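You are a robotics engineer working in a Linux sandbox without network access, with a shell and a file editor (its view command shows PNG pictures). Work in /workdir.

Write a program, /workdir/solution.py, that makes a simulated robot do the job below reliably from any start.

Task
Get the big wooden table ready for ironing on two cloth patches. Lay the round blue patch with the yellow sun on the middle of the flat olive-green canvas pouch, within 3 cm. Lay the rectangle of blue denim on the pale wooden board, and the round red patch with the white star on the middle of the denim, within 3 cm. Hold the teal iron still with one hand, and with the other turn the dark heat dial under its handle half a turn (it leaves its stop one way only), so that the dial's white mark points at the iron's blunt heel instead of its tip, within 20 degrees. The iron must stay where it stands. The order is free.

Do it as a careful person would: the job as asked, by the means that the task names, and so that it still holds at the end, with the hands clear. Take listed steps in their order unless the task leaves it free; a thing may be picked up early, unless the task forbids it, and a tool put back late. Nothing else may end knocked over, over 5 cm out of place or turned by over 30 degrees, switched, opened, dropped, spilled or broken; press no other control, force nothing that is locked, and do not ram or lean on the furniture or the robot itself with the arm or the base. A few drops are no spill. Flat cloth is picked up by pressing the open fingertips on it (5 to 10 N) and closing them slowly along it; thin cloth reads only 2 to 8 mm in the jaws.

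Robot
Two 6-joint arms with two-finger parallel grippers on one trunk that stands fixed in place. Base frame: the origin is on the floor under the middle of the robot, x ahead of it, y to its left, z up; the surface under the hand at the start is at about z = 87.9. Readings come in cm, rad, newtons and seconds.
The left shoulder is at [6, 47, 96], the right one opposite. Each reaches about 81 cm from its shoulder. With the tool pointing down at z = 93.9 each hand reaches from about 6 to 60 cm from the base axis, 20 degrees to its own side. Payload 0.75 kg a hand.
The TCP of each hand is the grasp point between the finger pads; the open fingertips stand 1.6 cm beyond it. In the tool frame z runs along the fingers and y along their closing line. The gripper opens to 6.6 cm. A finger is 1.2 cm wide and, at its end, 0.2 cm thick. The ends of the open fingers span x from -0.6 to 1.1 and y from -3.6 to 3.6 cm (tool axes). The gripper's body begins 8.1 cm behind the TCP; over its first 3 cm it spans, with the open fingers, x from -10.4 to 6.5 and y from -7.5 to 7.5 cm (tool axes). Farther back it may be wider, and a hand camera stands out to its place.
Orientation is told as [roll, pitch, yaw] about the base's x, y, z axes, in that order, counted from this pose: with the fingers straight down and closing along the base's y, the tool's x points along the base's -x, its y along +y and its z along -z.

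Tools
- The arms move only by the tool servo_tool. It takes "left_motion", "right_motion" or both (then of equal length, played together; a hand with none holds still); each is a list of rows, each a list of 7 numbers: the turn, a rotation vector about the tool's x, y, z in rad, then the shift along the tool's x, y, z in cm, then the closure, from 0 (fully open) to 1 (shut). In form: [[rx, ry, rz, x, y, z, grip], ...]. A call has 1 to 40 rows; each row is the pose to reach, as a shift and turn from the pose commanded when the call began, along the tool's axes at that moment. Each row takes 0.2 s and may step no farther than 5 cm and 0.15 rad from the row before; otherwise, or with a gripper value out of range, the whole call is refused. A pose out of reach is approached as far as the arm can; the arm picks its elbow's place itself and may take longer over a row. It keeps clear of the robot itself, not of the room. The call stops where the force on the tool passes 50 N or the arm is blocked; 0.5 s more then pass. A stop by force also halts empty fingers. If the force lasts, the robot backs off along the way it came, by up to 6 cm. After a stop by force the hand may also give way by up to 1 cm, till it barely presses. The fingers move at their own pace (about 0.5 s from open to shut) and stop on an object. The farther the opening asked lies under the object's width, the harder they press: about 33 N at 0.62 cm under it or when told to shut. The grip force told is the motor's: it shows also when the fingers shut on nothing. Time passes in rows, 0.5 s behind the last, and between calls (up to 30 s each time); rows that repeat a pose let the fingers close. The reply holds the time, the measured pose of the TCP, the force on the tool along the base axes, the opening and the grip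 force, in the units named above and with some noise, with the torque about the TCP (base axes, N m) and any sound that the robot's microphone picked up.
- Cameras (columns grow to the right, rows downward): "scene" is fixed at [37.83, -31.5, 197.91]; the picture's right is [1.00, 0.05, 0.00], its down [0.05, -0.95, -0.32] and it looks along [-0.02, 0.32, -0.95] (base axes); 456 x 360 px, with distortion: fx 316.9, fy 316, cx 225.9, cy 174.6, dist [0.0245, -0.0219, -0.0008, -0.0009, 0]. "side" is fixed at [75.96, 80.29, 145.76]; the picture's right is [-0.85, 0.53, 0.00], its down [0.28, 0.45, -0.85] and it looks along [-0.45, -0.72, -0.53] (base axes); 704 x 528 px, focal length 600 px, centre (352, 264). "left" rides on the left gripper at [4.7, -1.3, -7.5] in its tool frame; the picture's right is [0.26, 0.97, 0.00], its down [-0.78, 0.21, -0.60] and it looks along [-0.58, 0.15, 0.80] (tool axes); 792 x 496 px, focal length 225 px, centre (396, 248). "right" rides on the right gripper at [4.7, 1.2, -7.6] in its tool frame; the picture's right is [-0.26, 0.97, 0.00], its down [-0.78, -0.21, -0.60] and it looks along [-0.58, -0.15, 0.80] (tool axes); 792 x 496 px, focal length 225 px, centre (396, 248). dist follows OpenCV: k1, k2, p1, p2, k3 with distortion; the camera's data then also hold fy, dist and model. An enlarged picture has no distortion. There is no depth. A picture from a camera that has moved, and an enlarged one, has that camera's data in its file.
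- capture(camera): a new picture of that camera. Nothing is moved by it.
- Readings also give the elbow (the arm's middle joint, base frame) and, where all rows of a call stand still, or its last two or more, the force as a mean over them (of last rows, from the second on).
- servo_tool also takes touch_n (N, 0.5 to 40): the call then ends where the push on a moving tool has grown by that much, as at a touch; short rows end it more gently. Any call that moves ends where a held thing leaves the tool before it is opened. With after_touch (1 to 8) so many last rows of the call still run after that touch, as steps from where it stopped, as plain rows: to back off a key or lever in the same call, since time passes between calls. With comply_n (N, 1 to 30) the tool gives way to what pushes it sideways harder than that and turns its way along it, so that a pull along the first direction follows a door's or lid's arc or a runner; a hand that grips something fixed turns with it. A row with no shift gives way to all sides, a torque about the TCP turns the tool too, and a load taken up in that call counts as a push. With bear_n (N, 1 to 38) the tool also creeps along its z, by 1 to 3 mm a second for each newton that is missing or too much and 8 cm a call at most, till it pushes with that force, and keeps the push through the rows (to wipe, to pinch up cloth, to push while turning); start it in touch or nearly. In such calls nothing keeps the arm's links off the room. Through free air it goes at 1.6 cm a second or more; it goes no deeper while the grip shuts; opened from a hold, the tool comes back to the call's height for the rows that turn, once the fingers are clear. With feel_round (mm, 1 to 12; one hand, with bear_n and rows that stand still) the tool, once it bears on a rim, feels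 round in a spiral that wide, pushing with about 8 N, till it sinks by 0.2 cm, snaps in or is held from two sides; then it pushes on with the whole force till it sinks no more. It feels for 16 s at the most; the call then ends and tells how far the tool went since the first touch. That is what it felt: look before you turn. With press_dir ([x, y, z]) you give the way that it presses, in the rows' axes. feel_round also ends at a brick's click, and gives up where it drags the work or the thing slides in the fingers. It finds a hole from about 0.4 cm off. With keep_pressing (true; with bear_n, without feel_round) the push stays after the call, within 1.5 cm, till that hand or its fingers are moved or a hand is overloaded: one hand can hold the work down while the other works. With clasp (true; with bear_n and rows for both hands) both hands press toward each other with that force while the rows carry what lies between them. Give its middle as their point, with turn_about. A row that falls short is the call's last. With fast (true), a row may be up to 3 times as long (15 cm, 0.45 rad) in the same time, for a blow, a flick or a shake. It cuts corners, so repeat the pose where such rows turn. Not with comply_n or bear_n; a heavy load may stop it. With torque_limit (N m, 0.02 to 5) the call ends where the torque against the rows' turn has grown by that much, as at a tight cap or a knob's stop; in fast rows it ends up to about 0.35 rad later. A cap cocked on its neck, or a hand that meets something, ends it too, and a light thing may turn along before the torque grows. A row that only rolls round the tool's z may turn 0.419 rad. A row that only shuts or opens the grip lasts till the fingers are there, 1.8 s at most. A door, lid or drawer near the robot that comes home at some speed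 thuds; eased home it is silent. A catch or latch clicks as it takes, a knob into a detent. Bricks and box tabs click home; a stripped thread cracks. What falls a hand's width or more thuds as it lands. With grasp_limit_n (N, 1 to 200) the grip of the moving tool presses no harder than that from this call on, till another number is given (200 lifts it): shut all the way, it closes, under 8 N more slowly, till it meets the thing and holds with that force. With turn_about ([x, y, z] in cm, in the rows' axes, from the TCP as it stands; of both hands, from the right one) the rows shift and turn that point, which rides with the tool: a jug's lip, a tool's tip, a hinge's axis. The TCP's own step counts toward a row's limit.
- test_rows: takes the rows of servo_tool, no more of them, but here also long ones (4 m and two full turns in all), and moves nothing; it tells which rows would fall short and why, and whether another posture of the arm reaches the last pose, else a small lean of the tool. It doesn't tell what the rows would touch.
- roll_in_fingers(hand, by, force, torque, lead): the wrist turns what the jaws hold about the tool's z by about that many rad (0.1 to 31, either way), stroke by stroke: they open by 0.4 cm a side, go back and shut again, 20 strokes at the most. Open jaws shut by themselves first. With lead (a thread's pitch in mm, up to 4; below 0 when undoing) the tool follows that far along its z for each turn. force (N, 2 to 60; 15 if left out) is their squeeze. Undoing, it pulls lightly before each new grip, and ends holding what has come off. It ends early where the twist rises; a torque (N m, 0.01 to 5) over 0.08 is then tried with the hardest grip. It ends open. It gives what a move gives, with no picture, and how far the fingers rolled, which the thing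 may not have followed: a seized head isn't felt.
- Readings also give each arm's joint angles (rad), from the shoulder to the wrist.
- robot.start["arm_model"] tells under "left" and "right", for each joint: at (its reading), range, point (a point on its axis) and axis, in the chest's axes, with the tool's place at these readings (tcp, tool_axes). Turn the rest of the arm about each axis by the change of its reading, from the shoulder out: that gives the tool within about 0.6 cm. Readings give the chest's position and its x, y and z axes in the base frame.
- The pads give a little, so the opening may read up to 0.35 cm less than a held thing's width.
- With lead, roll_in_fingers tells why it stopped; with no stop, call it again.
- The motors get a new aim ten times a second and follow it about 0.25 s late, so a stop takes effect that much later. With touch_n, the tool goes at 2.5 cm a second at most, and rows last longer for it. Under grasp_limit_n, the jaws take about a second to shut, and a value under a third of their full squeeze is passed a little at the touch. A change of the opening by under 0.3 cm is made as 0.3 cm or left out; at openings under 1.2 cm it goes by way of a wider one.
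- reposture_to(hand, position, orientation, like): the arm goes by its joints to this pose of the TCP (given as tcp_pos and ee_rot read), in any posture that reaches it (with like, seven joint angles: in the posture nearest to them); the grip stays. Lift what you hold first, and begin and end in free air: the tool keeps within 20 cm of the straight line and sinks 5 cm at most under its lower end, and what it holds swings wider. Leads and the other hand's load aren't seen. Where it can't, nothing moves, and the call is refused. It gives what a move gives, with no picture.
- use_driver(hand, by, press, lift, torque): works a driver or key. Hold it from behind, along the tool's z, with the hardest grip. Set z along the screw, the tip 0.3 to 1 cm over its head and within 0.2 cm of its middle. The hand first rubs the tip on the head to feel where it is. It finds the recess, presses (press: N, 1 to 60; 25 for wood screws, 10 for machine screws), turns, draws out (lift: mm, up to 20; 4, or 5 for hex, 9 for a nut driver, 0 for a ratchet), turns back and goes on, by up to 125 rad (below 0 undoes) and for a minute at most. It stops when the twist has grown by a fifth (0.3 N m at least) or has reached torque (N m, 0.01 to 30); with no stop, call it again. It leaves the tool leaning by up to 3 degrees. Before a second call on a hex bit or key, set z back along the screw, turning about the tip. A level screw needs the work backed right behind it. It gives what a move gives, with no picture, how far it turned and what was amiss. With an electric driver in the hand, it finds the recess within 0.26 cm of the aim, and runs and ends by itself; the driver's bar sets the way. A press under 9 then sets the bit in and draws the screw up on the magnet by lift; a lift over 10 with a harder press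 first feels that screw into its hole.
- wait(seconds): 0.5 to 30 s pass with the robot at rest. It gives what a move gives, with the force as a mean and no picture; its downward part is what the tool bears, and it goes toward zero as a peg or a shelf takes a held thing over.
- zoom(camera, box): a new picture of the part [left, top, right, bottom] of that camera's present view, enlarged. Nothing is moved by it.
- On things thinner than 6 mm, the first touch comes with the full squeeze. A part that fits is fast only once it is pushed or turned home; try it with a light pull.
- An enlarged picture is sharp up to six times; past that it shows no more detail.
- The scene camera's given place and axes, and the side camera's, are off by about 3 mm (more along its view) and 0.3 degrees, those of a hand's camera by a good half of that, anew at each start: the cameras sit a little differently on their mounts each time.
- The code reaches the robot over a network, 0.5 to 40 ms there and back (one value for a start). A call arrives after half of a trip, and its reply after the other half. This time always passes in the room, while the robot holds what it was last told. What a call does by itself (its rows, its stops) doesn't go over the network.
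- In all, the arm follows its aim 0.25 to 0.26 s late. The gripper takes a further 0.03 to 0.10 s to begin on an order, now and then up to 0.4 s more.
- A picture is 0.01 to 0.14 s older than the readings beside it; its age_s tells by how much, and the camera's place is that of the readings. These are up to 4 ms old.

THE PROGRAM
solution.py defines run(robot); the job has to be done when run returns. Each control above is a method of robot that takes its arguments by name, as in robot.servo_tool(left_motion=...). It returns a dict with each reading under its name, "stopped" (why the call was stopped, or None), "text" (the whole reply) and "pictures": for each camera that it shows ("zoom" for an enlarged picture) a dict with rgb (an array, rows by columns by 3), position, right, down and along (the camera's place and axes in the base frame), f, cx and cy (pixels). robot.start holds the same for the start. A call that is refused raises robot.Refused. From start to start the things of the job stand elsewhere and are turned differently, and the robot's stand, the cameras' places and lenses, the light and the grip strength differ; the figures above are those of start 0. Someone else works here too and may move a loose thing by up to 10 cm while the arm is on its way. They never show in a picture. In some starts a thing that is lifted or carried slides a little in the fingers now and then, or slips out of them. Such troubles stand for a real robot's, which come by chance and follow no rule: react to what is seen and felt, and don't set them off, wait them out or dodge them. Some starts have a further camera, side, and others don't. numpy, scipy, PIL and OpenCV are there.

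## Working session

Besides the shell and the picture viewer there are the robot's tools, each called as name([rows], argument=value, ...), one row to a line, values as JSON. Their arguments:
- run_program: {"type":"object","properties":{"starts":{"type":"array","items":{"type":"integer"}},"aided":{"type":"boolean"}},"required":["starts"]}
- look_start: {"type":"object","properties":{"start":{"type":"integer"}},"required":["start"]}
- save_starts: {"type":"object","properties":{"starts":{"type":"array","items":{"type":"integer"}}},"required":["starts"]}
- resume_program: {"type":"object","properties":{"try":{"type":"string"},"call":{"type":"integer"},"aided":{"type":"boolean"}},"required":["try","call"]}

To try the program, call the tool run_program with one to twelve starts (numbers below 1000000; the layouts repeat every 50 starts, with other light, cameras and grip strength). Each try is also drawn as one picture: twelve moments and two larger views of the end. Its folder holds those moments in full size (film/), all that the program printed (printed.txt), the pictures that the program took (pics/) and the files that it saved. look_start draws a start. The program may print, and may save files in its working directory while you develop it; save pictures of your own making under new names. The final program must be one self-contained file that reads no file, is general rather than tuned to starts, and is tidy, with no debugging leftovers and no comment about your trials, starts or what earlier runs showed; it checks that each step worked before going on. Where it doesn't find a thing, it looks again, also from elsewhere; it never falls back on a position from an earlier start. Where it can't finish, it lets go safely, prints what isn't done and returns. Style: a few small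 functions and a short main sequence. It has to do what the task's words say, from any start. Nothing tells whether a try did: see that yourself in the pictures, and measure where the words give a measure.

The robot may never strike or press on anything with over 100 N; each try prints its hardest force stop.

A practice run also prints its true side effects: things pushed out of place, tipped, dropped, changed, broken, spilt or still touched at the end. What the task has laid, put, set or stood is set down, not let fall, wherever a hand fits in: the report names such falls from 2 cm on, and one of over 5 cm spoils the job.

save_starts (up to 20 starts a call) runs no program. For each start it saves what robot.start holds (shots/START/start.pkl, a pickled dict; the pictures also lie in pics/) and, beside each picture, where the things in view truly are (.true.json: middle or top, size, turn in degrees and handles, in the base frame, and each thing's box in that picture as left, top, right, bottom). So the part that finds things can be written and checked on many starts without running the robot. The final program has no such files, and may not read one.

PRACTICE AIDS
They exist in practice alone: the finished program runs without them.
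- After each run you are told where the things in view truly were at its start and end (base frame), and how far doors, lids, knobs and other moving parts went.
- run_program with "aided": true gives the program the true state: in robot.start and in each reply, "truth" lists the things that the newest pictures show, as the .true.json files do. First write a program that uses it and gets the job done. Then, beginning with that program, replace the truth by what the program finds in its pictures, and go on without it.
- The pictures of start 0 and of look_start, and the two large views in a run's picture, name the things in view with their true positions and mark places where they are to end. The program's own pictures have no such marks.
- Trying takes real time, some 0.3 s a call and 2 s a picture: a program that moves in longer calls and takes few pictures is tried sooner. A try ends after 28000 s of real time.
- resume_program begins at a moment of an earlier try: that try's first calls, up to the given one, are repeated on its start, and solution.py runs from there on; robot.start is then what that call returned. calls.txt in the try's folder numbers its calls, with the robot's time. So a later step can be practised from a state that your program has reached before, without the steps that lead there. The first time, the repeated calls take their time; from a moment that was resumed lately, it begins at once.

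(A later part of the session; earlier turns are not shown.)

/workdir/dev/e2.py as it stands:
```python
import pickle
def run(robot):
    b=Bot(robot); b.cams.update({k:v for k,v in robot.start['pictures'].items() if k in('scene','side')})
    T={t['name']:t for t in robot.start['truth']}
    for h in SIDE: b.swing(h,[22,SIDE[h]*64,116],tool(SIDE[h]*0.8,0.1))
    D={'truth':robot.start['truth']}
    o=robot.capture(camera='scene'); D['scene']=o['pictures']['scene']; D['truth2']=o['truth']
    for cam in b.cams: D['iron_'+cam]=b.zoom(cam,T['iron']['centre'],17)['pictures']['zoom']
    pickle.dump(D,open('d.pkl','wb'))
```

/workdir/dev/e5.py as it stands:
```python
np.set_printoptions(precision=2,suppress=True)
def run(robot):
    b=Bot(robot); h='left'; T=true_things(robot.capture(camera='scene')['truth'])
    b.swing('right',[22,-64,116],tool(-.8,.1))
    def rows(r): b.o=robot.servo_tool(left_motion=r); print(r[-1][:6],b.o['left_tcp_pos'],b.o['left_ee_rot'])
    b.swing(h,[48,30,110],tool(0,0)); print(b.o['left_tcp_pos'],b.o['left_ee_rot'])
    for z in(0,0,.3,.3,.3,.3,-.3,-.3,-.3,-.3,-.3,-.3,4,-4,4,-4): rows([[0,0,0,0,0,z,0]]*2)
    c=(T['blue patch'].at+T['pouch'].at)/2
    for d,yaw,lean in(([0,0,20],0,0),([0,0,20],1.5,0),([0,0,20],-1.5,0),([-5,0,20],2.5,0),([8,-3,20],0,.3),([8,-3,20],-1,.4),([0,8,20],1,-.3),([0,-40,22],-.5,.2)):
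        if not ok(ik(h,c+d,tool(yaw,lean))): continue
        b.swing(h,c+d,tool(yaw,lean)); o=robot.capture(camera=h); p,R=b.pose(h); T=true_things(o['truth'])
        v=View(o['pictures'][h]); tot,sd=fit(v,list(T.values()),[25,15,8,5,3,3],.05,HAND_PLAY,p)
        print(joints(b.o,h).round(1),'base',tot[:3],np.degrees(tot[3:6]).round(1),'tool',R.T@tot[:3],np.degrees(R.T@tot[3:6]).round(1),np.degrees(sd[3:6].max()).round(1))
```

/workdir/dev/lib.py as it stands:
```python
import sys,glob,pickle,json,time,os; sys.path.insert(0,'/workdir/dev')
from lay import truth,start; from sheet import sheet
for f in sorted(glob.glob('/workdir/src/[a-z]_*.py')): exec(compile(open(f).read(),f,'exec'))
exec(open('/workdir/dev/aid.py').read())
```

View /workdir/start0/pics/000_side.png

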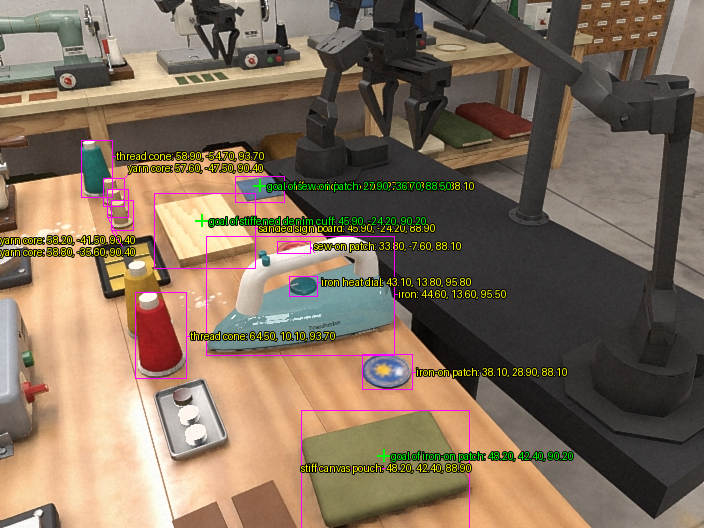

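```bash
cd /workdir && ls runs && cat dev/m2.py dev/m3.py && cat dev/lay.py && cat dev/t7.py dev/t8.py
```

```text
003_start0
003_start1
004_start0
005_start0
006_start14
006_start16
006_start19
006_start3
006_start6
006_start9
007_start0
008_start2
009_start1
010_start1
011_start1
012_start1
012_start7
013_start16
013_start3
014_start2
015_start2
016_start2
016_start5
017_start0
017_start14
017_start3
018_start0
019_start0
019_start2
020_start13
020_start17
020_start2
020_start21
020_start5
020_start9
def run(robot):
    a=Arm(robot,'left'); a.opening=0
    def t(tag,*x,**k): a.set_jaws(*x,**k); print(tag,x,k,a.read('finger_gap'),a.read('gripper_force'))
    t('open200',OPEN,grasp_limit_n=200); t('again',OPEN)
    t('shut',0,grasp_limit_n=12); t('open',OPEN,3)
    t('shut',0,grasp_limit_n=12); t('lim1',0,grasp_limit_n=1); t('open',OPEN)
    t('shut',0,grasp_limit_n=200); t('open',OPEN)
    t('6.1',6.1); t('open',OPEN)
    t('5.8',5.8); t('open',OPEN)
    print(a.reading['text'])
import pickle
def run(robot):
    robot=Spy(robot); work=Workplace(robot); work.survey(); D=[]; rng=np.random.default_rng(int(work['iron'].at[0]*100))
    for arm in work.arms:
        names=('blue patch','pouch') if arm.sign>0 else ('denim','red patch','board'); P=[]
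        for k in range(400):
            if len(P)<6: p=frame(pointing(rng.uniform(-3,3),np.pi/2-rng.uniform(0,.2)),work[names[len(P)%len(names)]].top+rng.normal(size=3)*[2,2,0]+9*UP)
            elif len(P)<9:
                h=rng.uniform(-2,2); p=frame(pointing(h,.5,np.pi),placed(work['iron'].pose,(1.5,0,10))-7*toward(h))
            elif len(P)<10 and arm.sign<0: p=scoop(-.5,work['denim'].at+[-8,6,4])
            else: break
            if work.ease(arm,p)>2.5 and work.clearance(arm.balls(arm.inverse(p))).min()>1.5: P.append(p)
        for p in P:
            try: work.travel(arm,p)
            except Setback as e: print(e,arm.joints,arm.inverse(p))
            o=robot.capture(camera=arm.side); D.append((arm.side,{k:v for k,v in arm.reading.items() if k not in('pictures','truth')},o['pictures'][arm.side],list(TR.values())))
        work.park(arm)
    pickle.dump(({k:(t.at,t.yaw) for k,t in work.things.items()},D),open('d.pkl','wb'))
import pickle,json,glob,os,numpy as np,cv2
def truth(n):
    T={}
    for f in sorted(glob.glob(f'/workdir/shots/{n}/pics/*.true.json')):
        for t in json.load(open(f))['things']:
            T.setdefault((t['name'],tuple(t['centre'])),t)
    return list(T.values())
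def start(n): return pickle.load(open(f'/workdir/shots/{n}/start.pkl','rb'))
if __name__=='__main__':
  ims=[]
  for n in range(20):
    s=start(n);T=truth(n)
    print(n,list(s['pictures']),s['pictures']['scene']['position'],s['pictures']['scene']['rgb'].shape,s['pictures']['scene']['f'],s['pictures']['left']['rgb'].shape,s['pictures']['left']['f'],s['left_tcp_pos'],s['right_tcp_pos'],s['chest position'])
    for t in T:
        if t['name'] in('yarn core','thread cone'): continue
        print('    ',t['name'],t['centre'],t.get('size'),t.get('yaw'),t.get('foot_top_z'),t.get('now'),t.get('axis'),t.get('shut_open'))
    ims.append(cv2.resize(s['pictures']['scene']['rgb'],(456,360)))
  for k in range(2):
    g=np.vstack([np.hstack(ims[k*12+r*4:k*12+r*4+4]) for r in range(3 if k==0 else 2)])
    cv2.imwrite(f'dev/g{k}.png',g[...,::-1])
from lib import *
from multiprocessing import Pool
class R0: start=None
CF=eval(sys.argv[1])
def one(f):
    S,D=pickle.load(open(f,'rb')); res=[]
    for reaches,cp,keep in CF:
      arms={s:Arm(R0,s) for s in('left','right')}; out=[]
      for side,rd,pic,tr in D:
        a=arms[side] if keep else Arm(R0,side); a.reading=rd
        T=[(Table if k=='table' else Thing)(k,*v) for k,v in S.items()]; v=View(pic); v.pose=a.pose@inv(a.read_pose)@v.pose; mount=inv(v.pose)@a.pose; p0=a.pose
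        near=min(T[1:],key=lambda t:norm(t.top-p0[:3,3]))
        fit(v,T,reaches,[1 if t is near else .3 for t in T],cp); p=v.pose@mount
        n=np.array([len(t.outline(v)[0])*t.seen for t in T]); m=np.array([t.match for t in T])@n/n.sum()
        out.append((m,near.match,norm((p-p0)[:3,3]),np.degrees(norm(turn_of(p@inv(p0)))),norm(near.at-S[near.name][0]))); a.calibrate(p)
      res.append(out)
    return res
if __name__=='__main__':
    F=sorted(glob.glob('runs/020_*/d.pkl')); O=np.array(Pool(2).map(one,F))
    for i,c in enumerate(CF):
        o=O[:,i]; print(c); print(*np.percentile(o.reshape(-1,5),[0,5,50,95,100],axis=0).T)
        print([(F[a][14:16],int(b),o[a,b].round(1).tolist()) for a,b in np.argwhere((o[...,0]<.55)|(o[...,1]<.6))])
exec(open('dev/bundle2.py').read().split('print(len(V))')[0])
import inspect
src=open('src/b_vision.py').read(); src=src[src.index('def mark_turn'):].replace(' / (1 + (turns - expected) ** 2)','').replace('return turns[strength.argmax()] if strength.max() > 0.06 else None','near=abs(turns)<.3; return int(np.degrees(turns[near][strength[near].argmax()])),round(float(strength[near].max()),2),round(float(strength[~near].max()),2)')
exec(src)
print([mark_turn(v,T['iron'],0) for v,T in V if norm(placed(T['iron'].pose,(1.5,0,8))-v.pose[:3,3])<18])
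```

```bash
cd /workdir && for f in dev/e2.py dev/e3.py dev/e4.py dev/e5.py; do echo "## $f"; sed -n '/^def run/,$p' $f | cut -c1-220; done; for r in 008_start2 009_start1 010_start1 011_start1 012_start1 013_start3 014_start2 015_start2 016_start2; do echo "## $r"; cut -c1-150 runs/$r/calls.txt | wc -l; done
```

```text
## dev/e2.py
def run(robot):
    b=Bot(robot); b.cams.update({k:v for k,v in robot.start['pictures'].items() if k in('scene','side')})
    T={t['name']:t for t in robot.start['truth']}
    for h in SIDE: b.swing(h,[22,SIDE[h]*64,116],tool(SIDE[h]*0.8,0.1))
    D={'truth':robot.start['truth']}
    o=robot.capture(camera='scene'); D['scene']=o['pictures']['scene']; D['truth2']=o['truth']
    for cam in b.cams: D['iron_'+cam]=b.zoom(cam,T['iron']['centre'],17)['pictures']['zoom']
    pickle.dump(D,open('d.pkl','wb'))
## dev/e3.py
def run(robot):
    rng=np.random.default_rng(1); o=robot.start; cmd={h:pose(o,h) for h in SIDE}; L=[]
    def go(T,rest):
        nonlocal o
        rows={}
        Q={h:(ik(h,*cmd[h]),ik(h,*T[h])) for h in SIDE}; n=min(38,int(max(np.abs(a-b).sum() for a,b in Q.values())/0.08)+1)
        for h in SIDE:
            p0,R0=cmd[h]; a,b=Q[h]
            P=[fk(h,a+(b-a)*t)[:2] for t in list(np.arange(1,n+1)/n)+[1]*rest]
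            rows[h+'_motion']=[[float(v) for v in (*Rot.from_matrix(R0.T@R).as_rotvec(),*(R0.T@(p-p0)),0)] for p,R in P]; cmd[h]=T[h]
        o=robot.servo_tool(**rows); L.append((dict(cmd),o,rest))
        if o['stopped']: print(o['stopped'])
    for p,yaw,lean in (((36,36,104),0,0),((50,34,106),-.3,.6),((28,30,108),0,.1)):
        base={h:(np.array(p)*[1,SIDE[h],1],tool(yaw*SIDE[h],lean)) for h in SIDE}
        go(base,0)
        for k in range(12):
            s=[2,.7,.25][k%3]
            go({h:((base if k%3==0 else cmd)[h][0]+rng.normal(size=3)*s*.7,Rot.from_rotvec(rng.normal(size=3)*s*.02).as_matrix()@(base if k%3==0 else cmd)[h][1]) for h in SIDE},2*(k%2))
        o=robot.wait(seconds=2); L.append((dict(cmd),o,-1))
    pickle.dump(L,open('d.pkl','wb'))
## dev/e4.py
def run(robot):
    b=Bot(robot); b.cams.update({k:v for k,v in robot.start['pictures'].items() if k in('scene','side')}); D=[]
    h='left'; p=np.array([42,40,108.]); d=b.cams['side']['position']-(p+[0,0,10]); d/=np.linalg.norm(d)
    s=np.cross([0,0,1],d); s/=np.linalg.norm(s); z=np.cross(s,d)
    for R in (np.array([-d,np.cross(z,-d),z]).T,np.array([np.cross(d,z),d,z]).T):
        print(ik(h,p,R).round(2)); b.swing(h,p,R); D.append((b.pose(h),b.zoom('side',p-R[:,2]*10,17)['pictures']['zoom']))
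    pickle.dump(D,open('d.pkl','wb'))
    h='right'
    for sg in(1,-1):
      for y in(-45,-38,-30,-20):
        out=[]
        for x in(22,28,34):
            be=np.radians(45); a=np.array([1.,0,0]); z=a*np.cos(be)-[0,0,np.sin(be)]; yy=sg*(a*np.sin(be)+[0,0,np.cos(be)]); R=np.array([np.cross(yy,z),yy,z]).T
            p=np.array([x,y,88.])-z*3.5; q0=joints(b.o,h); q1=ik(h,p,R); p0,R0=b.pose(h)
            rows=[[float(v) for v in(*Rot.from_matrix(R0.T@R).as_rotvec(),*(R0.T@(p-p0)),0)] for p,R in [fk(h,q0+(q1-q0)*t)[:2] for t in np.arange(1,21)/20]]
            t=robot.test_rows(right_motion=rows)['text']
            print(sg,y,x,q1.round(1),t[:150] if 'short' in t else 'ok')
## dev/e5.py
def run(robot):
    b=Bot(robot); h='left'; T=true_things(robot.capture(camera='scene')['truth'])
    b.swing('right',[22,-64,116],tool(-.8,.1))
    def rows(r): b.o=robot.servo_tool(left_motion=r); print(r[-1][:6],b.o['left_tcp_pos'],b.o['left_ee_rot'])
    b.swing(h,[48,30,110],tool(0,0)); print(b.o['left_tcp_pos'],b.o['left_ee_rot'])
    for z in(0,0,.3,.3,.3,.3,-.3,-.3,-.3,-.3,-.3,-.3,4,-4,4,-4): rows([[0,0,0,0,0,z,0]]*2)
    c=(T['blue patch'].at+T['pouch'].at)/2
    for d,yaw,lean in(([0,0,20],0,0),([0,0,20],1.5,0),([0,0,20],-1.5,0),([-5,0,20],2.5,0),([8,-3,20],0,.3),([8,-3,20],-1,.4),([0,8,20],1,-.3),([0,-40,22],-.5,.2)):
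        if not ok(ik(h,c+d,tool(yaw,lean))): continue
        b.swing(h,c+d,tool(yaw,lean)); o=robot.capture(camera=h); p,R=b.pose(h); T=true_things(o['truth'])
        v=View(o['pictures'][h]); tot,sd=fit(v,list(T.values()),[25,15,8,5,3,3],.05,HAND_PLAY,p)
        print(joints(b.o,h).round(1),'base',tot[:3],np.degrees(tot[3:6]).round(1),'tool',R.T@tot[:3],np.degrees(R.T@tot[3:6]).round(1),np.degrees(sd[3:6].max()).round(1))
## 008_start2
66
## 009_start1
62
## 010_start1
28
## 011_start1
51
## 012_start1
43
## 013_start3
42
## 014_start2
1
## 015_start2
28
## 016_start2
23
```

```bash
cd /workdir && for r in 007_start0 008_start2 009_start1 010_start1 011_start1 003_start0 004_start0 005_start0; do echo "## $r"; head -c 2200 runs/$r/printed.txt | cut -c1-170 | head -22; done
```

```text
## 007_start0
blue patch 0 7 20 slope 0.5 [3.7, -1.2, 15.1] z 89.84 89.82 gap 0.0 0.0 [ 0.1 -0.3  0. ] [7.0, 7.0, 0.3] 0 [87.9, 88.2]
blue patch 0.2 12 20 slope -0.5 [-0.9, 0.7, 19.1] z 89.9 89.86 gap 0.0 0.0 [ 0.1 -0.4  0. ] [7.0, 7.0, 0.3] 0 [87.9, 88.2]
blue patch 0.2 20 10 slope -0.7 [-3.4, -0.1, 26.8] z 89.9 89.83 gap 0.0 0.0 [ 0.1 -0.4  0. ] [7.0, 7.0, 0.3] 0 [87.9, 88.2]
blue patch 0.5 10 10 slope -1.2 [-2.3, 2.4, 13.1] z 89.88 89.84 gap 0.0 0.0 [ 0.  -0.1  0. ] [7.0, 7.0, 0.3] 0 [87.9, 88.2]
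blue patch 0.1 4 10 slope -0.2 [6.1, -3.1, 11.4] z 89.87 89.87 gap 0.0 0.0 [ 0.  -0.4  0. ] [7.0, 7.0, 0.3] 0 [87.9, 88.2]
denim 0 7 20 slope -0.4 [1.6, -1.4, 19.3] z 89.57 89.54 gap 0.0 0.0 [ 5.1 -5.5  0. ] [8.5, 11.0, 0.3] 0 [87.9, 88.2]
denim 0 14 20 slope -0.2 [-4.6, 0.1, 16.9] z 89.83 89.83 gap 0.0 0.0 [0.2 0.  0. ] [8.5, 11.0, 0.3] 0 [87.9, 88.2]
denim 0.4 10 10 slope 0.1 [-3.5, 0.1, 14.4] z 89.84 89.84 gap 0.0 0.0 [0. 0. 0.] [8.5, 11.0, 0.3] 0 [87.9, 88.2]
## 008_start2
   4.14 4.1 [[7.0, 7.0, 0.3]]
   1.75 2.0 [[7.0, 7.0, 0.3]]
blue patch 0.1 7 half 5.9 slope 0.0 [5.5, -3.2, 15.0] z 89.83 89.85 gap 0.0 0.0 [-0.2 -1.4  0. ] [7.0, 7.0, 0.3] 0 [88.0, 88.3]
blue patch 0.1 7 one 1.8 slope -1.4 [1.7, -1.7, 15.0] z 89.94 89.89 gap 0.0 0.0 [-0.4 -2.8  0. ] [7.0, 7.0, 0.3] 0 [88.0, 88.3]
blue patch 0.1 7 lim 3.2 slope -0.8 [0.5, -0.3, 9.4] z 89.88 89.88 gap 0.0 0.0 [-0.4 -2.   0. ] [7.0, 7.0, 0.3] 0 [88.0, 88.3]
blue patch 0.1 7 lim 3.2 slope -2.1 [-7.9, 6.9, 9.9] z 90.32 90.2 gap 0.0 0.0 [-0.3 -1.8  0. ] [7.0, 7.0, 0.3] 0 [88.0, 88.3]
   4.07 2.9 [[8.5, 11.0, 0.3]]
   1.84 3.9 [[8.5, 11.0, 0.3]]
denim 0 7 half 5.1 slope 0.1 [4.8, 3.1, 13.0] z 89.83 89.86 gap 0.0 0.0 [-0.2  1.3  0. ] [8.5, 11.0, 0.3] 0 [88.0, 88.3]
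denim 0 7 one 1.8 slope 1.2 [3.6, 2.6, 10.0] z 89.84 89.76 gap 0.0 0.0 [-0.5  3.1  0. ] [8.5, 11.0, 0.3] 0 [88.0, 88.3]
denim 0 7 lim 3.2 slope 2.1 [1.6, 1.3, 13.5] z 89.86 89.77 gap 0.0 0.0 [-0.5  3.   0. ] [8.5, 11.0, 0.3] 0 [88.0, 88.3]
## 009_start1
denim 0 8 38 90 0 slope -0.4 [1.7, -0.3, 19.1] 6.8 z 90.52 90.48 gap 0.0 0.0 [ 0.6 -1.4  0. ] [8.5, 11.0, 0.3] 0 [88.5, 88.8]
denim 0 8 14 90 1.6 slope -2.2 [-2.0, -0.1, 12.2] 21.1 z 90.44 90.43 gap 5.03 0.0 [ 0.1 -1.1  0. ] [8.5, 11.0, 0.3] 0 [88.5, 88.8]
denim 0 8 14 0 2.8 slope -1.3 [2.3, 0.3, 15.0] 17.1 z 90.4 90.42 gap 0.0 0.0 [-2.1 -0.8  0. ] [8.5, 11.0, 0.3] 0 [88.5, 88.8]
blue patch 0.1 8 38 0 0 slope 0.1 [0.7, -1.8, 14.5] 6.0 z 90.47 90.47 gap 0.0 0.0 [ 0.1 -0.5  0. ] [7.0, 7.0, 0.3] 0 [88.5, 88.8]
blue patch 0.1 8 14 0 1.2 slope -3.0 [-1.8, 0.6, 12.1] 18.8 z 90.32 90.33 gap 3.92 0.0 [-0.1 -0.9  0. ] [7.0, 7.0, 0.3] 0 [88.5, 88.8]
blue patch 0.1 8 14 90 1.2 slope 0.2 [-1.9, 1.0, 9.9] 7.5 z 90.49 90.46 gap 0.0 0.0 [2.5 0.  0. ] [7.0, 7.0, 0.3] 0 [88.5, 88.8]
## 010_start1
down [41.55, 37.34, 90.18] [-3.5, 1.6, 9.4] 6.55 0.2 [38.5, 37.0, 88.7] [7.0, 7.0, 0.3] 0 [88.5, 88.8] None
shut [41.6, 37.36, 90.2] [-2.2, -0.4, 4.4] 0.0 16.6 [37.1, 37.3, 88.7] [7.0, 7.0, 0.3] 0 [88.5, 88.8] None
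lift [41.19, 37.49, 92.62] [0.2, -0.2, -9.5] 0.0 16.2 [36.7, 37.3, 88.7] [7.0, 7.0, 0.3] 0 [88.5, 88.8] None
hard [34.33, -45.12, 90.48] [2.5, -6.3, 39.0] 0.23 21.0 [36.3, -48.3, 88.7] [8.5, 11.0, 0.3] 0 [88.5, 88.8] None
drag [33.74, -44.47, 90.54] [17.7, 0.5, 16.1] 0.0 16.7 [33.6, -47.8, 88.7] [8.5, 11.0, 0.3] 0 [88.5, 88.8] None
drag [30.74, -44.48, 90.51] [17.8, 0.5, 14.5] 0.0 16.3 [30.6, -47.8, 88.7] [8.5, 11.0, 0.3] 0 [88.5, 88.8] None
## 011_start1
drag [26.94, -44.44, 90.58] [18.3, 0.4, 13.8] 0.0 16.2 [26.9, -47.7, 88.7] [8.5, 11.0, 0.3] 0 [88.5, 88.8] None
drag [22.24, -44.55, 89.84] [14.2, 0.6, -1.4] 0.0 16.8 [12.2, -52.3, 7.5] [8.5, 11.0, 0.3] 121 [1.7, 13.3] None
[ 1.64 -0.36  4.44]
[1.76 0.05 2.16]
down [38.72, 37.77, 90.46] [0.9, -0.1, 11.3] 6.57 0.0 [36.8, 37.3, 88.7] [7.0, 7.0, 0.3] 0 [88.5, 88.8] None
[1.78 0.02 2.09]
shut [38.74, 37.81, 90.48] [0.7, -0.6, 8.6] 0.0 16.5 [36.7, 37.2, 88.7] [7.0, 7.0, 0.3] 0 [88.5, 88.8] None
lift [38.31, 37.96, 92.87] [0.2, -1.0, -9.6] 0.0 16.8 [36.6, 37.2, 88.7] [7.0, 7.0, 0.3] 0 [88.5, 88.8] None
## 003_start0
[{'name': 'iron-on patch', 'centre': [38.1, 28.9, 88.1], 'size': [7.0, 7.0, 0.3], 'yaw': -131.0, 'tilt': 0, 'foot_top_z': [87.9, 88.2]}, {'name': 'stiff canvas pouch', 'c
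['Refused', 'start']
2.30 times; it has an f, cx and cy of its own {'position': array([ 75.96,  80.29, 145.76]), 'right': array([-0.8486,  0.529 ,  0.    ]), 'down': array([ 0.2815,  0.4515, 
6.52 times; it has an f, cx and cy of its own {'position': array([ 75.96,  80.29, 145.76]), 'right': array([-0.8486,  0.529 ,  0.    ]), 'down': 
## 004_start0
over 1.8 [38.36, 28.56, 109.52] [0.002, 0.018, -0.15] F [16.2, -9.5, 8.9] M [0.24, 0.3, 0.06] gap 4.3 0.1 None {}
low 3.5 [38.06, 29.14, 95.37] [-0.012, -0.024, -0.161] F [1.5, -0.8, 7.0] M [0.09, 0.36, 0.02] gap 4.3 0.1 None {}
low2 4.8 [38.03, 28.9, 91.79] [-0.001, 0.0, -0.15] F [-3.2, 3.8, 2.2] M [-0.17, -0.14, 0.03] gap 4.3 0.1 None {}
touch 6.1 [38.03, 28.89, 91.26] [0.002, 0.011, -0.15] F [-1.7, 0.5, -3.4] M [-0.15, -0.42, -0.04] gap 4.3 0.0 stopped in row 4 (left hand): the force on the tool changed 
bear 7.7 [38.13, 28.83, 90.6] [-0.003, -0.003, -0.15] F [2.9, -0.8, 7.4] M [0.13, 0.43, 0.03] gap 4.3 0.1 None {}
close 10.8 [38.28, 28.71, 89.82] [-0.005, -0.012, -0.15] F [2.8, -3.0, 16.7] M [0.27, 0.56, 0.04] gap 0.0 24.3 None {}
lift 12.5 [37.8, 29.03, 92.67] [0.019, 0.047, -0.153] F [0.0, -0.6, -9.9] M [-0.27, -0.3, 0.08] gap 0.0 24.1 None {}
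[{'name': 'iron-on patch', 'centre': [38.2, 28.9, 88.1], 'size': [7.0, 7.0, 0.3], 'yaw': -131.0, 'tilt': 0, 'foot_top_z': [87.9, 88.2]}]
carry 14.9 [48.22, 42.22, 96.15] [-0.012, -0.033, -0.156] F [-16.3, 0.3, -4.4] M [0.09, -0.38, 0.04] gap 0.0 25.2 None {}
down 16.1 [48.31, 42.26, 95.97] [-0.012, -0.03, -0.155] F [-5.3, 0.3, -4.1] M [-0.13, -0.42, 0.01] gap 0.0 25.1 stopped in row 3 (left hand): the force on the tool change
open 17.8 [48.29, 42.22, 96.33] [-0.014, -0.024, -0.157] F [-16.7, 2.0, -4.5] M [-0.12, -0.18, 0.01] gap 3.93 0.2 None {}
up 19.1 [48.25, 42.45, 99.38] [-0.005, 0.009, -0.15] F [-12.1, 1.8, -6.2] M [-0.14, -0.37, -0.02] gap 3.93 0.0 None {}
over 20.7 [27.99, -36.83, 110.17] [-0.005, 0.003, 0.129] F [6.7, 2.0, 6.8] M [-0.16, 0.26, 0.01] gap 4.3 0.1 None {}
low 22.4 [28.02, -36.56, 94.59] [-0.002, -0.009, 0.136] F [0.8, -0.5, 6.5] M [-0.16, 0.2, 0.02] gap 4.3 0.0 None {}
low2 23.5 [27.95, -36.6, 91.96] [-0.002, -0.009, 0.136] F [-0.3, 1.2, 6.8] M [-0.17, 0.27, 0.01] gap 4.3 0.0 None {}
touch 25.9 [27.72, -36.75, 89.87] [0.004, 0.005, 0.127] F [-4.1, -4.3, -1.6] M [0.14, -0.28, 0.03] gap 4.3 0
## 005_start0
  err 0 9 [0. 0. 0.] [0. 0. 0.] true slope -0.3
  err 0 9 [0. 0. 0.] [0. 0. 0.] true slope -0.6
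  err 0 9 [0. 0. 0.] [0. 0. 0.] true slope 0.0
low2 5.7 [38.23, 28.9, 90.81] [0.0, -0.002, -0.154] F [1.7, -2.3, 7.1] M [0.26, 0.3, -0.03] gap 4.99 0.0 None {}
bear 9.3 [38.25, 28.96, 89.84] [-0.002, -0.005, -0.157] F [0.5, 0.5, 13.3] M [-0.14, 0.27, -0.09] gap 4.97 0.1 None {}
  err 0 9 [0. 0. 0.] [0. 0. 0.] true slope -0.1
close 14.6 [38.27, 28.74, 89.82] [-0.003, -0.014, -0.146] F [0.0, -0.3, 12.7] M [-0.16, 0.1, 0.07] gap 0.0 25.4 None {}
lift 16.4 [37.88, 29.1, 92.83] [0.019, 0.047, -0.154] F [-1.6, -0.4, -9.4] M [-0.15, -0.39, 0.02] gap 0.0 26.0 None {}
[{'name': 'iron-on patch', 'centre': [38.2, 29.0, 88.1], 'size': [7.0, 7.0, 0.3], 'yaw': -131.0, 'tilt': 0, 'foot_top_z': [87.9, 88.2]}]
  err 0 9 [0. 0. 0.] [0. 0. 0.] true slope -0.3
  err 0 9 [0. 0. 0.] [0. 0. 0.] true slope 0.3
  err 0 9 [0. 0. 0.] [0. 0. 0.] true slope 0.2
low2 21.7 [28.0, -36.53, 90.64] [0.004, -0.004, 0.133] F [-0.2, 2.1, 5.8] M [-0.25, 0.24, 0.1] gap 6.6 0.1 None {}
bear 25.3 [28.02, -36.57, 89.87] [0.003, -0.005, 0.128] F [-1.0, 2.0, 10.2] M [-0.27, -0.15, -0.11] gap 6.6 0.1 None {}
  err 0 9 [0. 0. 0.] [0. 0. 0.] true slope 0.2
close 31.2 [28.21, -36.97, 89.78] [-0.009, -0.007, 0.129] F [4.6, -5.1, 12.1] M [-0.12, 0.34, 0.01] gap 0.0 23.8 None {}
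lift 33.0 [27.68, -36.76, 93.77] [0.002, 0.031, 0.129] F [0.9, 2.4, -8.5] M [0.04, -0.32, 0.01] gap 0.0 23.8 None {}
[{'name': 'stiffened denim cuff', 'centre': [27.6, -33.9, 88.1], 'size': [8.5, 11.0, 0.3], 'yaw': 171.0, 'tilt': 0, 'foot_top_z': [87.9, 88.2]}]
```

```bash
cd /workdir && for r in 012_start1 012_start7 013_start3 013_start16 015_start2 016_start2 016_start5; do echo "## $r"; cat runs/$r/printed.txt | grep -v '^\[' | cut -c1-140 | head -14; done; tail -12 runs/011_start1/printed.txt | cut -c1-140
```

```text
## 012_start1
0.0
slow [38.73, 37.45, 90.5] [-5.9, 2.7, 9.0] 4.72 6.1 [38.5, 37.0, 88.7] [7.0, 7.0, 0.3] 0 [88.5, 88.8] None
lift [38.41, 37.54, 92.87] [0.4, -1.4, -9.5] 0.0 16.2 [38.5, 37.3, 88.7] [7.0, 7.0, 0.3] 0 [88.5, 88.8] None
push [40.83, 37.76, 90.19] [23.0, -3.1, 8.7] 6.58 0.1 [38.5, 37.3, 88.7] [7.0, 7.0, 0.3] 0 [88.5, 88.8] None
shut [40.74, 37.74, 90.19] [18.3, -2.8, 9.1] 6.1 20.7 [38.4, 37.5, 88.7] [7.0, 7.0, 0.3] 0 [88.5, 88.8] None
lift [39.88, 37.69, 93.71] [0.2, 0.8, -8.4] 6.12 20.7 [37.4, 37.5, 92.2] [7.0, 7.0, 0.3] 2 [91.9, 92.6] None
down [27.73, -40.86, 90.94] [0.8, -0.8, 8.6] 6.6 0.1 [32.6, -41.9, 88.7] [8.5, 11.0, 0.3] 0 [88.5, 88.8] None
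shut [27.72, -40.85, 90.87] [0.4, 0.2, 7.9] 0.0 6.8 [32.6, -41.9, 88.7] [8.5, 11.0, 0.3] 0 [88.5, 88.8] None
lift [27.33, -41.05, 94.76] [0.9, 1.3, -11.6] 0.0 6.7 [32.6, -41.9, 88.7] [8.5, 11.0, 0.3] 0 [88.5, 88.8] None
## 012_start7
-0.5
slow [38.22, 33.84, 90.33] [3.1, -1.8, 14.4] 1.23 8.1 [38.3, 34.2, 88.4] [7.0, 7.0, 0.3] 0 [88.3, 88.6] None
lift [37.73, 34.03, 92.8] [1.4, 1.1, -9.2] 0.0 25.9 [38.2, 34.2, 88.4] [7.0, 7.0, 0.3] 0 [88.3, 88.6] None
push [39.84, 34.01, 90.11] [22.2, -4.6, 9.2] 6.6 0.1 [38.1, 34.3, 88.4] [7.0, 7.0, 0.3] 0 [88.3, 88.6] None
shut [39.66, 33.96, 90.09] [17.2, -3.3, 9.6] 6.47 30.4 [37.9, 34.3, 88.4] [7.0, 7.0, 0.3] 0 [88.3, 88.6] None
lift [38.74, 33.88, 93.39] [1.4, 0.8, -9.0] 6.47 30.2 [36.9, 34.3, 91.9] [7.0, 7.0, 0.3] 2 [91.5, 92.2] None
down [30.1, -27.22, 90.13] [1.0, 1.0, 6.1] 6.6 0.1 [34.4, -29.4, 88.4] [8.5, 11.0, 0.3] 0 [88.3, 88.6] None
shut [30.15, -27.31, 89.92] [-3.6, -2.9, 1.4] 2.46 6.4 [35.0, -30.0, 88.4] [8.5, 11.0, 0.3] 0 [88.3, 88.6] None
lift [29.86, -27.55, 91.2] [2.3, 1.6, 2.1] 0.08 0.2 [35.2, -30.6, 88.4] [8.5, 11.0, 0.3] 0 [88.3, 88.6] stopped in row 6 (right hand): the h
## 013_start3
## 013_start16
## 015_start2
1 -45 22 [ 1.9 -1.3  3.  -0.7  1.7 -2.8] right hand would fall short: row 14, 15, 16, 17, 18, 19, 20 (row 14: joint 6 at its end (1 is at th
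1 -45 28 [ 0.4 -0.9  3.  -0.6  0.4  2.4] ok
1 -45 34 [ 0.2 -0.6  2.9 -1.1  0.1  2.8] ok
1 -38 22 [ 1.6 -0.7  2.9 -0.9  1.2 -2.6] right hand would fall short: row 15, 16, 17, 18, 19, 20 (row 15: joint 6 at its end (1 is at the sh
1 -38 28 [ 1.  -0.6  2.9 -1.1  0.7 -2.9] right hand would fall short: row 15, 16, 17, 18, 19, 20 (row 15: joint 6 at its end (1 is at the sh
1 -38 34 [ 0.7 -0.4  2.8 -1.3  0.5 -2.9] right hand would fall short: row 15, 16, 17, 18, 19, 20 (row 15: joint 6 at its end (1 is at the sh
1 -30 22 [ 1.6 -0.3  2.7 -1.   1.1 -2.5] right hand would fall short: row 15, 16, 17, 18, 19, 20 (row 15: joint 6 at its end (1 is at the sh
1 -30 28 [ 1.3 -0.3  2.7 -1.1  0.8 -2.6] right hand would fall short: row 15, 16, 17, 18, 19, 20 (row 15: joint 6 at its end (1 is at the sh
1 -30 34 [ 1.  -0.2  2.6 -1.3  0.7 -2.7] right hand would fall short: row 15, 16, 17, 18, 19, 20 (row 15: joint 6 at its end (1 is at the sh
1 -20 22 [ 1.6  0.   2.4 -0.9  1.1 -2.5] right hand would fall short: row 15, 16, 17, 18, 19, 20 (row 15: joint 6 at its end (1 is at the sh
1 -20 28 [ 1.4  0.   2.3 -1.   0.9 -2.6] right hand would fall short: row 15, 16, 17, 18, 19, 20 (row 15: joint 6 at its end (1 is at the sh
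1 -20 34 [ 1.2  0.1  2.3 -1.1  0.8 -2.7] right hand would fall short: row 15, 16, 17, 18, 19, 20 (row 15: joint 6 at its end (1 is at the sh
-1 -45 22 [ 1.9 -1.3  3.  -0.7  1.7  0.3] right hand would fall short: row 15, 16, 17, 18, 19, 20 (row 15: the arm would meet the robot's bo
-1 -45 28 [ 0.4 -0.9  3.  -0.6  0.4 -0.7] ok
## 016_start2
Traceback (most recent call last):
  File "solution.py", line 182, in run
    v=View(o['pictures'][h]); tot,sd=fit(v,list(T.values()),[25,15,8,5,3,3],.05,HAND_PLAY,p)
                                     ~~~^^^^^^^^^^^^^^^^^^^^^^^^^^^^^^^^^^^^^^^^^^^^^^^^^^^^
  File "solution.py", line 143, in fit
    pts,nor,off,weight,seen,n,_=snap(view,thing,reach)
                                ~~~~^^^^^^^^^^^^^^^^^^
  File "solution.py", line 130, in snap
    prof=sum(np.einsum('nsc,nc->ns',view.sample(view.log,uv+a*along),tint) for a in(-1.3,0,1.3))/3
         ~~~^^^^^^^^^^^^^^^^^^^^^^^^^^^^^^^^^^^^^^^^^^^^^^^^^^^^^^^^^^^^^^^^^^^^^^^^^^^^^^^^^^^^
## 016_start5
Traceback (most recent call last):
  File "solution.py", line 182, in run
    v=View(o['pictures'][h]); tot,sd=fit(v,list(T.values()),[25,15,8,5,3,3],.05,HAND_PLAY,p)
                                     ~~~^^^^^^^^^^^^^^^^^^^^^^^^^^^^^^^^^^^^^^^^^^^^^^^^^^^^
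  File "solution.py", line 143, in fit
    pts,nor,off,weight,seen,n,_=snap(view,thing,reach)
                                ~~~~^^^^^^^^^^^^^^^^^^
  File "solution.py", line 130, in snap
    prof=sum(np.einsum('nsc,nc->ns',view.sample(view.log,uv+a*along),tint) for a in(-1.3,0,1.3))/3
         ~~~^^^^^^^^^^^^^^^^^^^^^^^^^^^^^^^^^^^^^^^^^^^^^^^^^^^^^^^^^^^^^^^^^^^^^^^^^^^^^^^^^^^^
drag [26.94, -44.44, 90.58] [18.3, 0.4, 13.8] 0.0 16.2 [26.9, -47.7, 88.7] [8.5, 11.0, 0.3] 0 [88.5, 88.8] None
drag [22.24, -44.55, 89.84] [14.2, 0.6, -1.4] 0.0 16.8 [12.2, -52.3, 7.5] [8.5, 11.0, 0.3] 121 [1.7, 13.3] None
[ 1.64 -0.36  4.44]
[1.76 0.05 2.16]
down [38.72, 37.77, 90.46] [0.9, -0.1, 11.3] 6.57 0.0 [36.8, 37.3, 88.7] [7.0, 7.0, 0.3] 0 [88.5, 88.8] None
[1.78 0.02 2.09]
shut [38.74, 37.81, 90.48] [0.7, -0.6, 8.6] 0.0 16.5 [36.7, 37.2, 88.7] [7.0, 7.0, 0.3] 0 [88.5, 88.8] None
lift [38.31, 37.96, 92.87] [0.2, -1.0, -9.6] 0.0 16.8 [36.6, 37.2, 88.7] [7.0, 7.0, 0.3] 0 [88.5, 88.8] None
```

```bash
cd /workdir && time python3 dev/t7.py "[((45,30,20,12,7,4,4),(1,.04),1),((60,45,30,20,12,7,4,4),(1,.04),1),((45,30,20,12,7,4,4),(.7,.03),1),((60,45,30,20,12,7,4,4),(.7,.03),1),((45,45,30,20,12,7,4,4),(.7,.03),0)]"
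```

```text
((45, 30, 20, 12, 7, 4, 4), (1, 0.04), 1)
[0.5  0.6  0.82 0.98 0.99] [0.63 0.66 0.93 1.   1.  ] [0.06 0.12 0.48 1.03 1.59] [0.04 0.21 0.82 2.69 4.51] [0.03 0.06 0.23 0.53 0.95]
[('21', 6, [0.5, 0.7, 0.3, 0.7, 0.1]), ('21', 7, [0.5, 0.7, 0.2, 1.1, 0.2])]
((60, 45, 30, 20, 12, 7, 4, 4), (1, 0.04), 1)
[0.51 0.6  0.82 0.98 0.99] [0.64 0.66 0.93 1.   1.  ] [0.06 0.1  0.45 1.02 1.58] [0.11 0.19 0.83 2.69 4.5 ] [0.03 0.06 0.23 0.53 0.93]
[('21', 6, [0.5, 0.7, 0.3, 0.7, 0.1]), ('21', 7, [0.5, 0.7, 0.2, 1.2, 0.2])]
((45, 30, 20, 12, 7, 4, 4), (0.7, 0.03), 1)
[0.5  0.6  0.82 0.98 0.99] [0.63 0.66 0.93 1.   1.  ] [0.03 0.11 0.4  1.01 1.35] [0.1  0.21 0.78 2.64 4.46] [0.03 0.07 0.23 0.52 0.86]
[('21', 6, [0.5, 0.7, 0.3, 0.7, 0.1]), ('21', 7, [0.5, 0.7, 0.2, 1.1, 0.2])]
((60, 45, 30, 20, 12, 7, 4, 4), (0.7, 0.03), 1)
[0.5  0.6  0.82 0.98 0.99] [0.63 0.67 0.93 1.   1.  ] [0.03 0.11 0.4  1.   1.35] [0.1  0.2  0.77 2.65 4.43] [0.01 0.06 0.22 0.53 0.87]
[('21', 6, [0.5, 0.7, 0.3, 0.7, 0.1]), ('21', 7, [0.5, 0.7, 0.2, 1.0, 0.2])]
((45, 45, 30, 20, 12, 7, 4, 4), (0.7, 0.03), 0)
[0.4  0.57 0.82 0.98 0.99] [0.19 0.65 0.91 1.   1.  ] [0.12 0.27 0.96 1.7  2.65] [0.14 0.48 2.53 4.6  5.12] [0.03 0.06 0.19 0.64 3.07]
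[('17', 6, [0.4, 0.2, 1.4, 5.0, 2.6]), ('17', 7, [0.4, 0.2, 1.7, 4.8, 3.1]), ('21', 6, [0.5, 0.7, 0.6, 3.3, 0.0]), ('21', 7, [0.5, 0.7, 0.8, 2.7, 0.3])]
real	0m47.612s
user	1m21.911s
sys	0m0.421s
```

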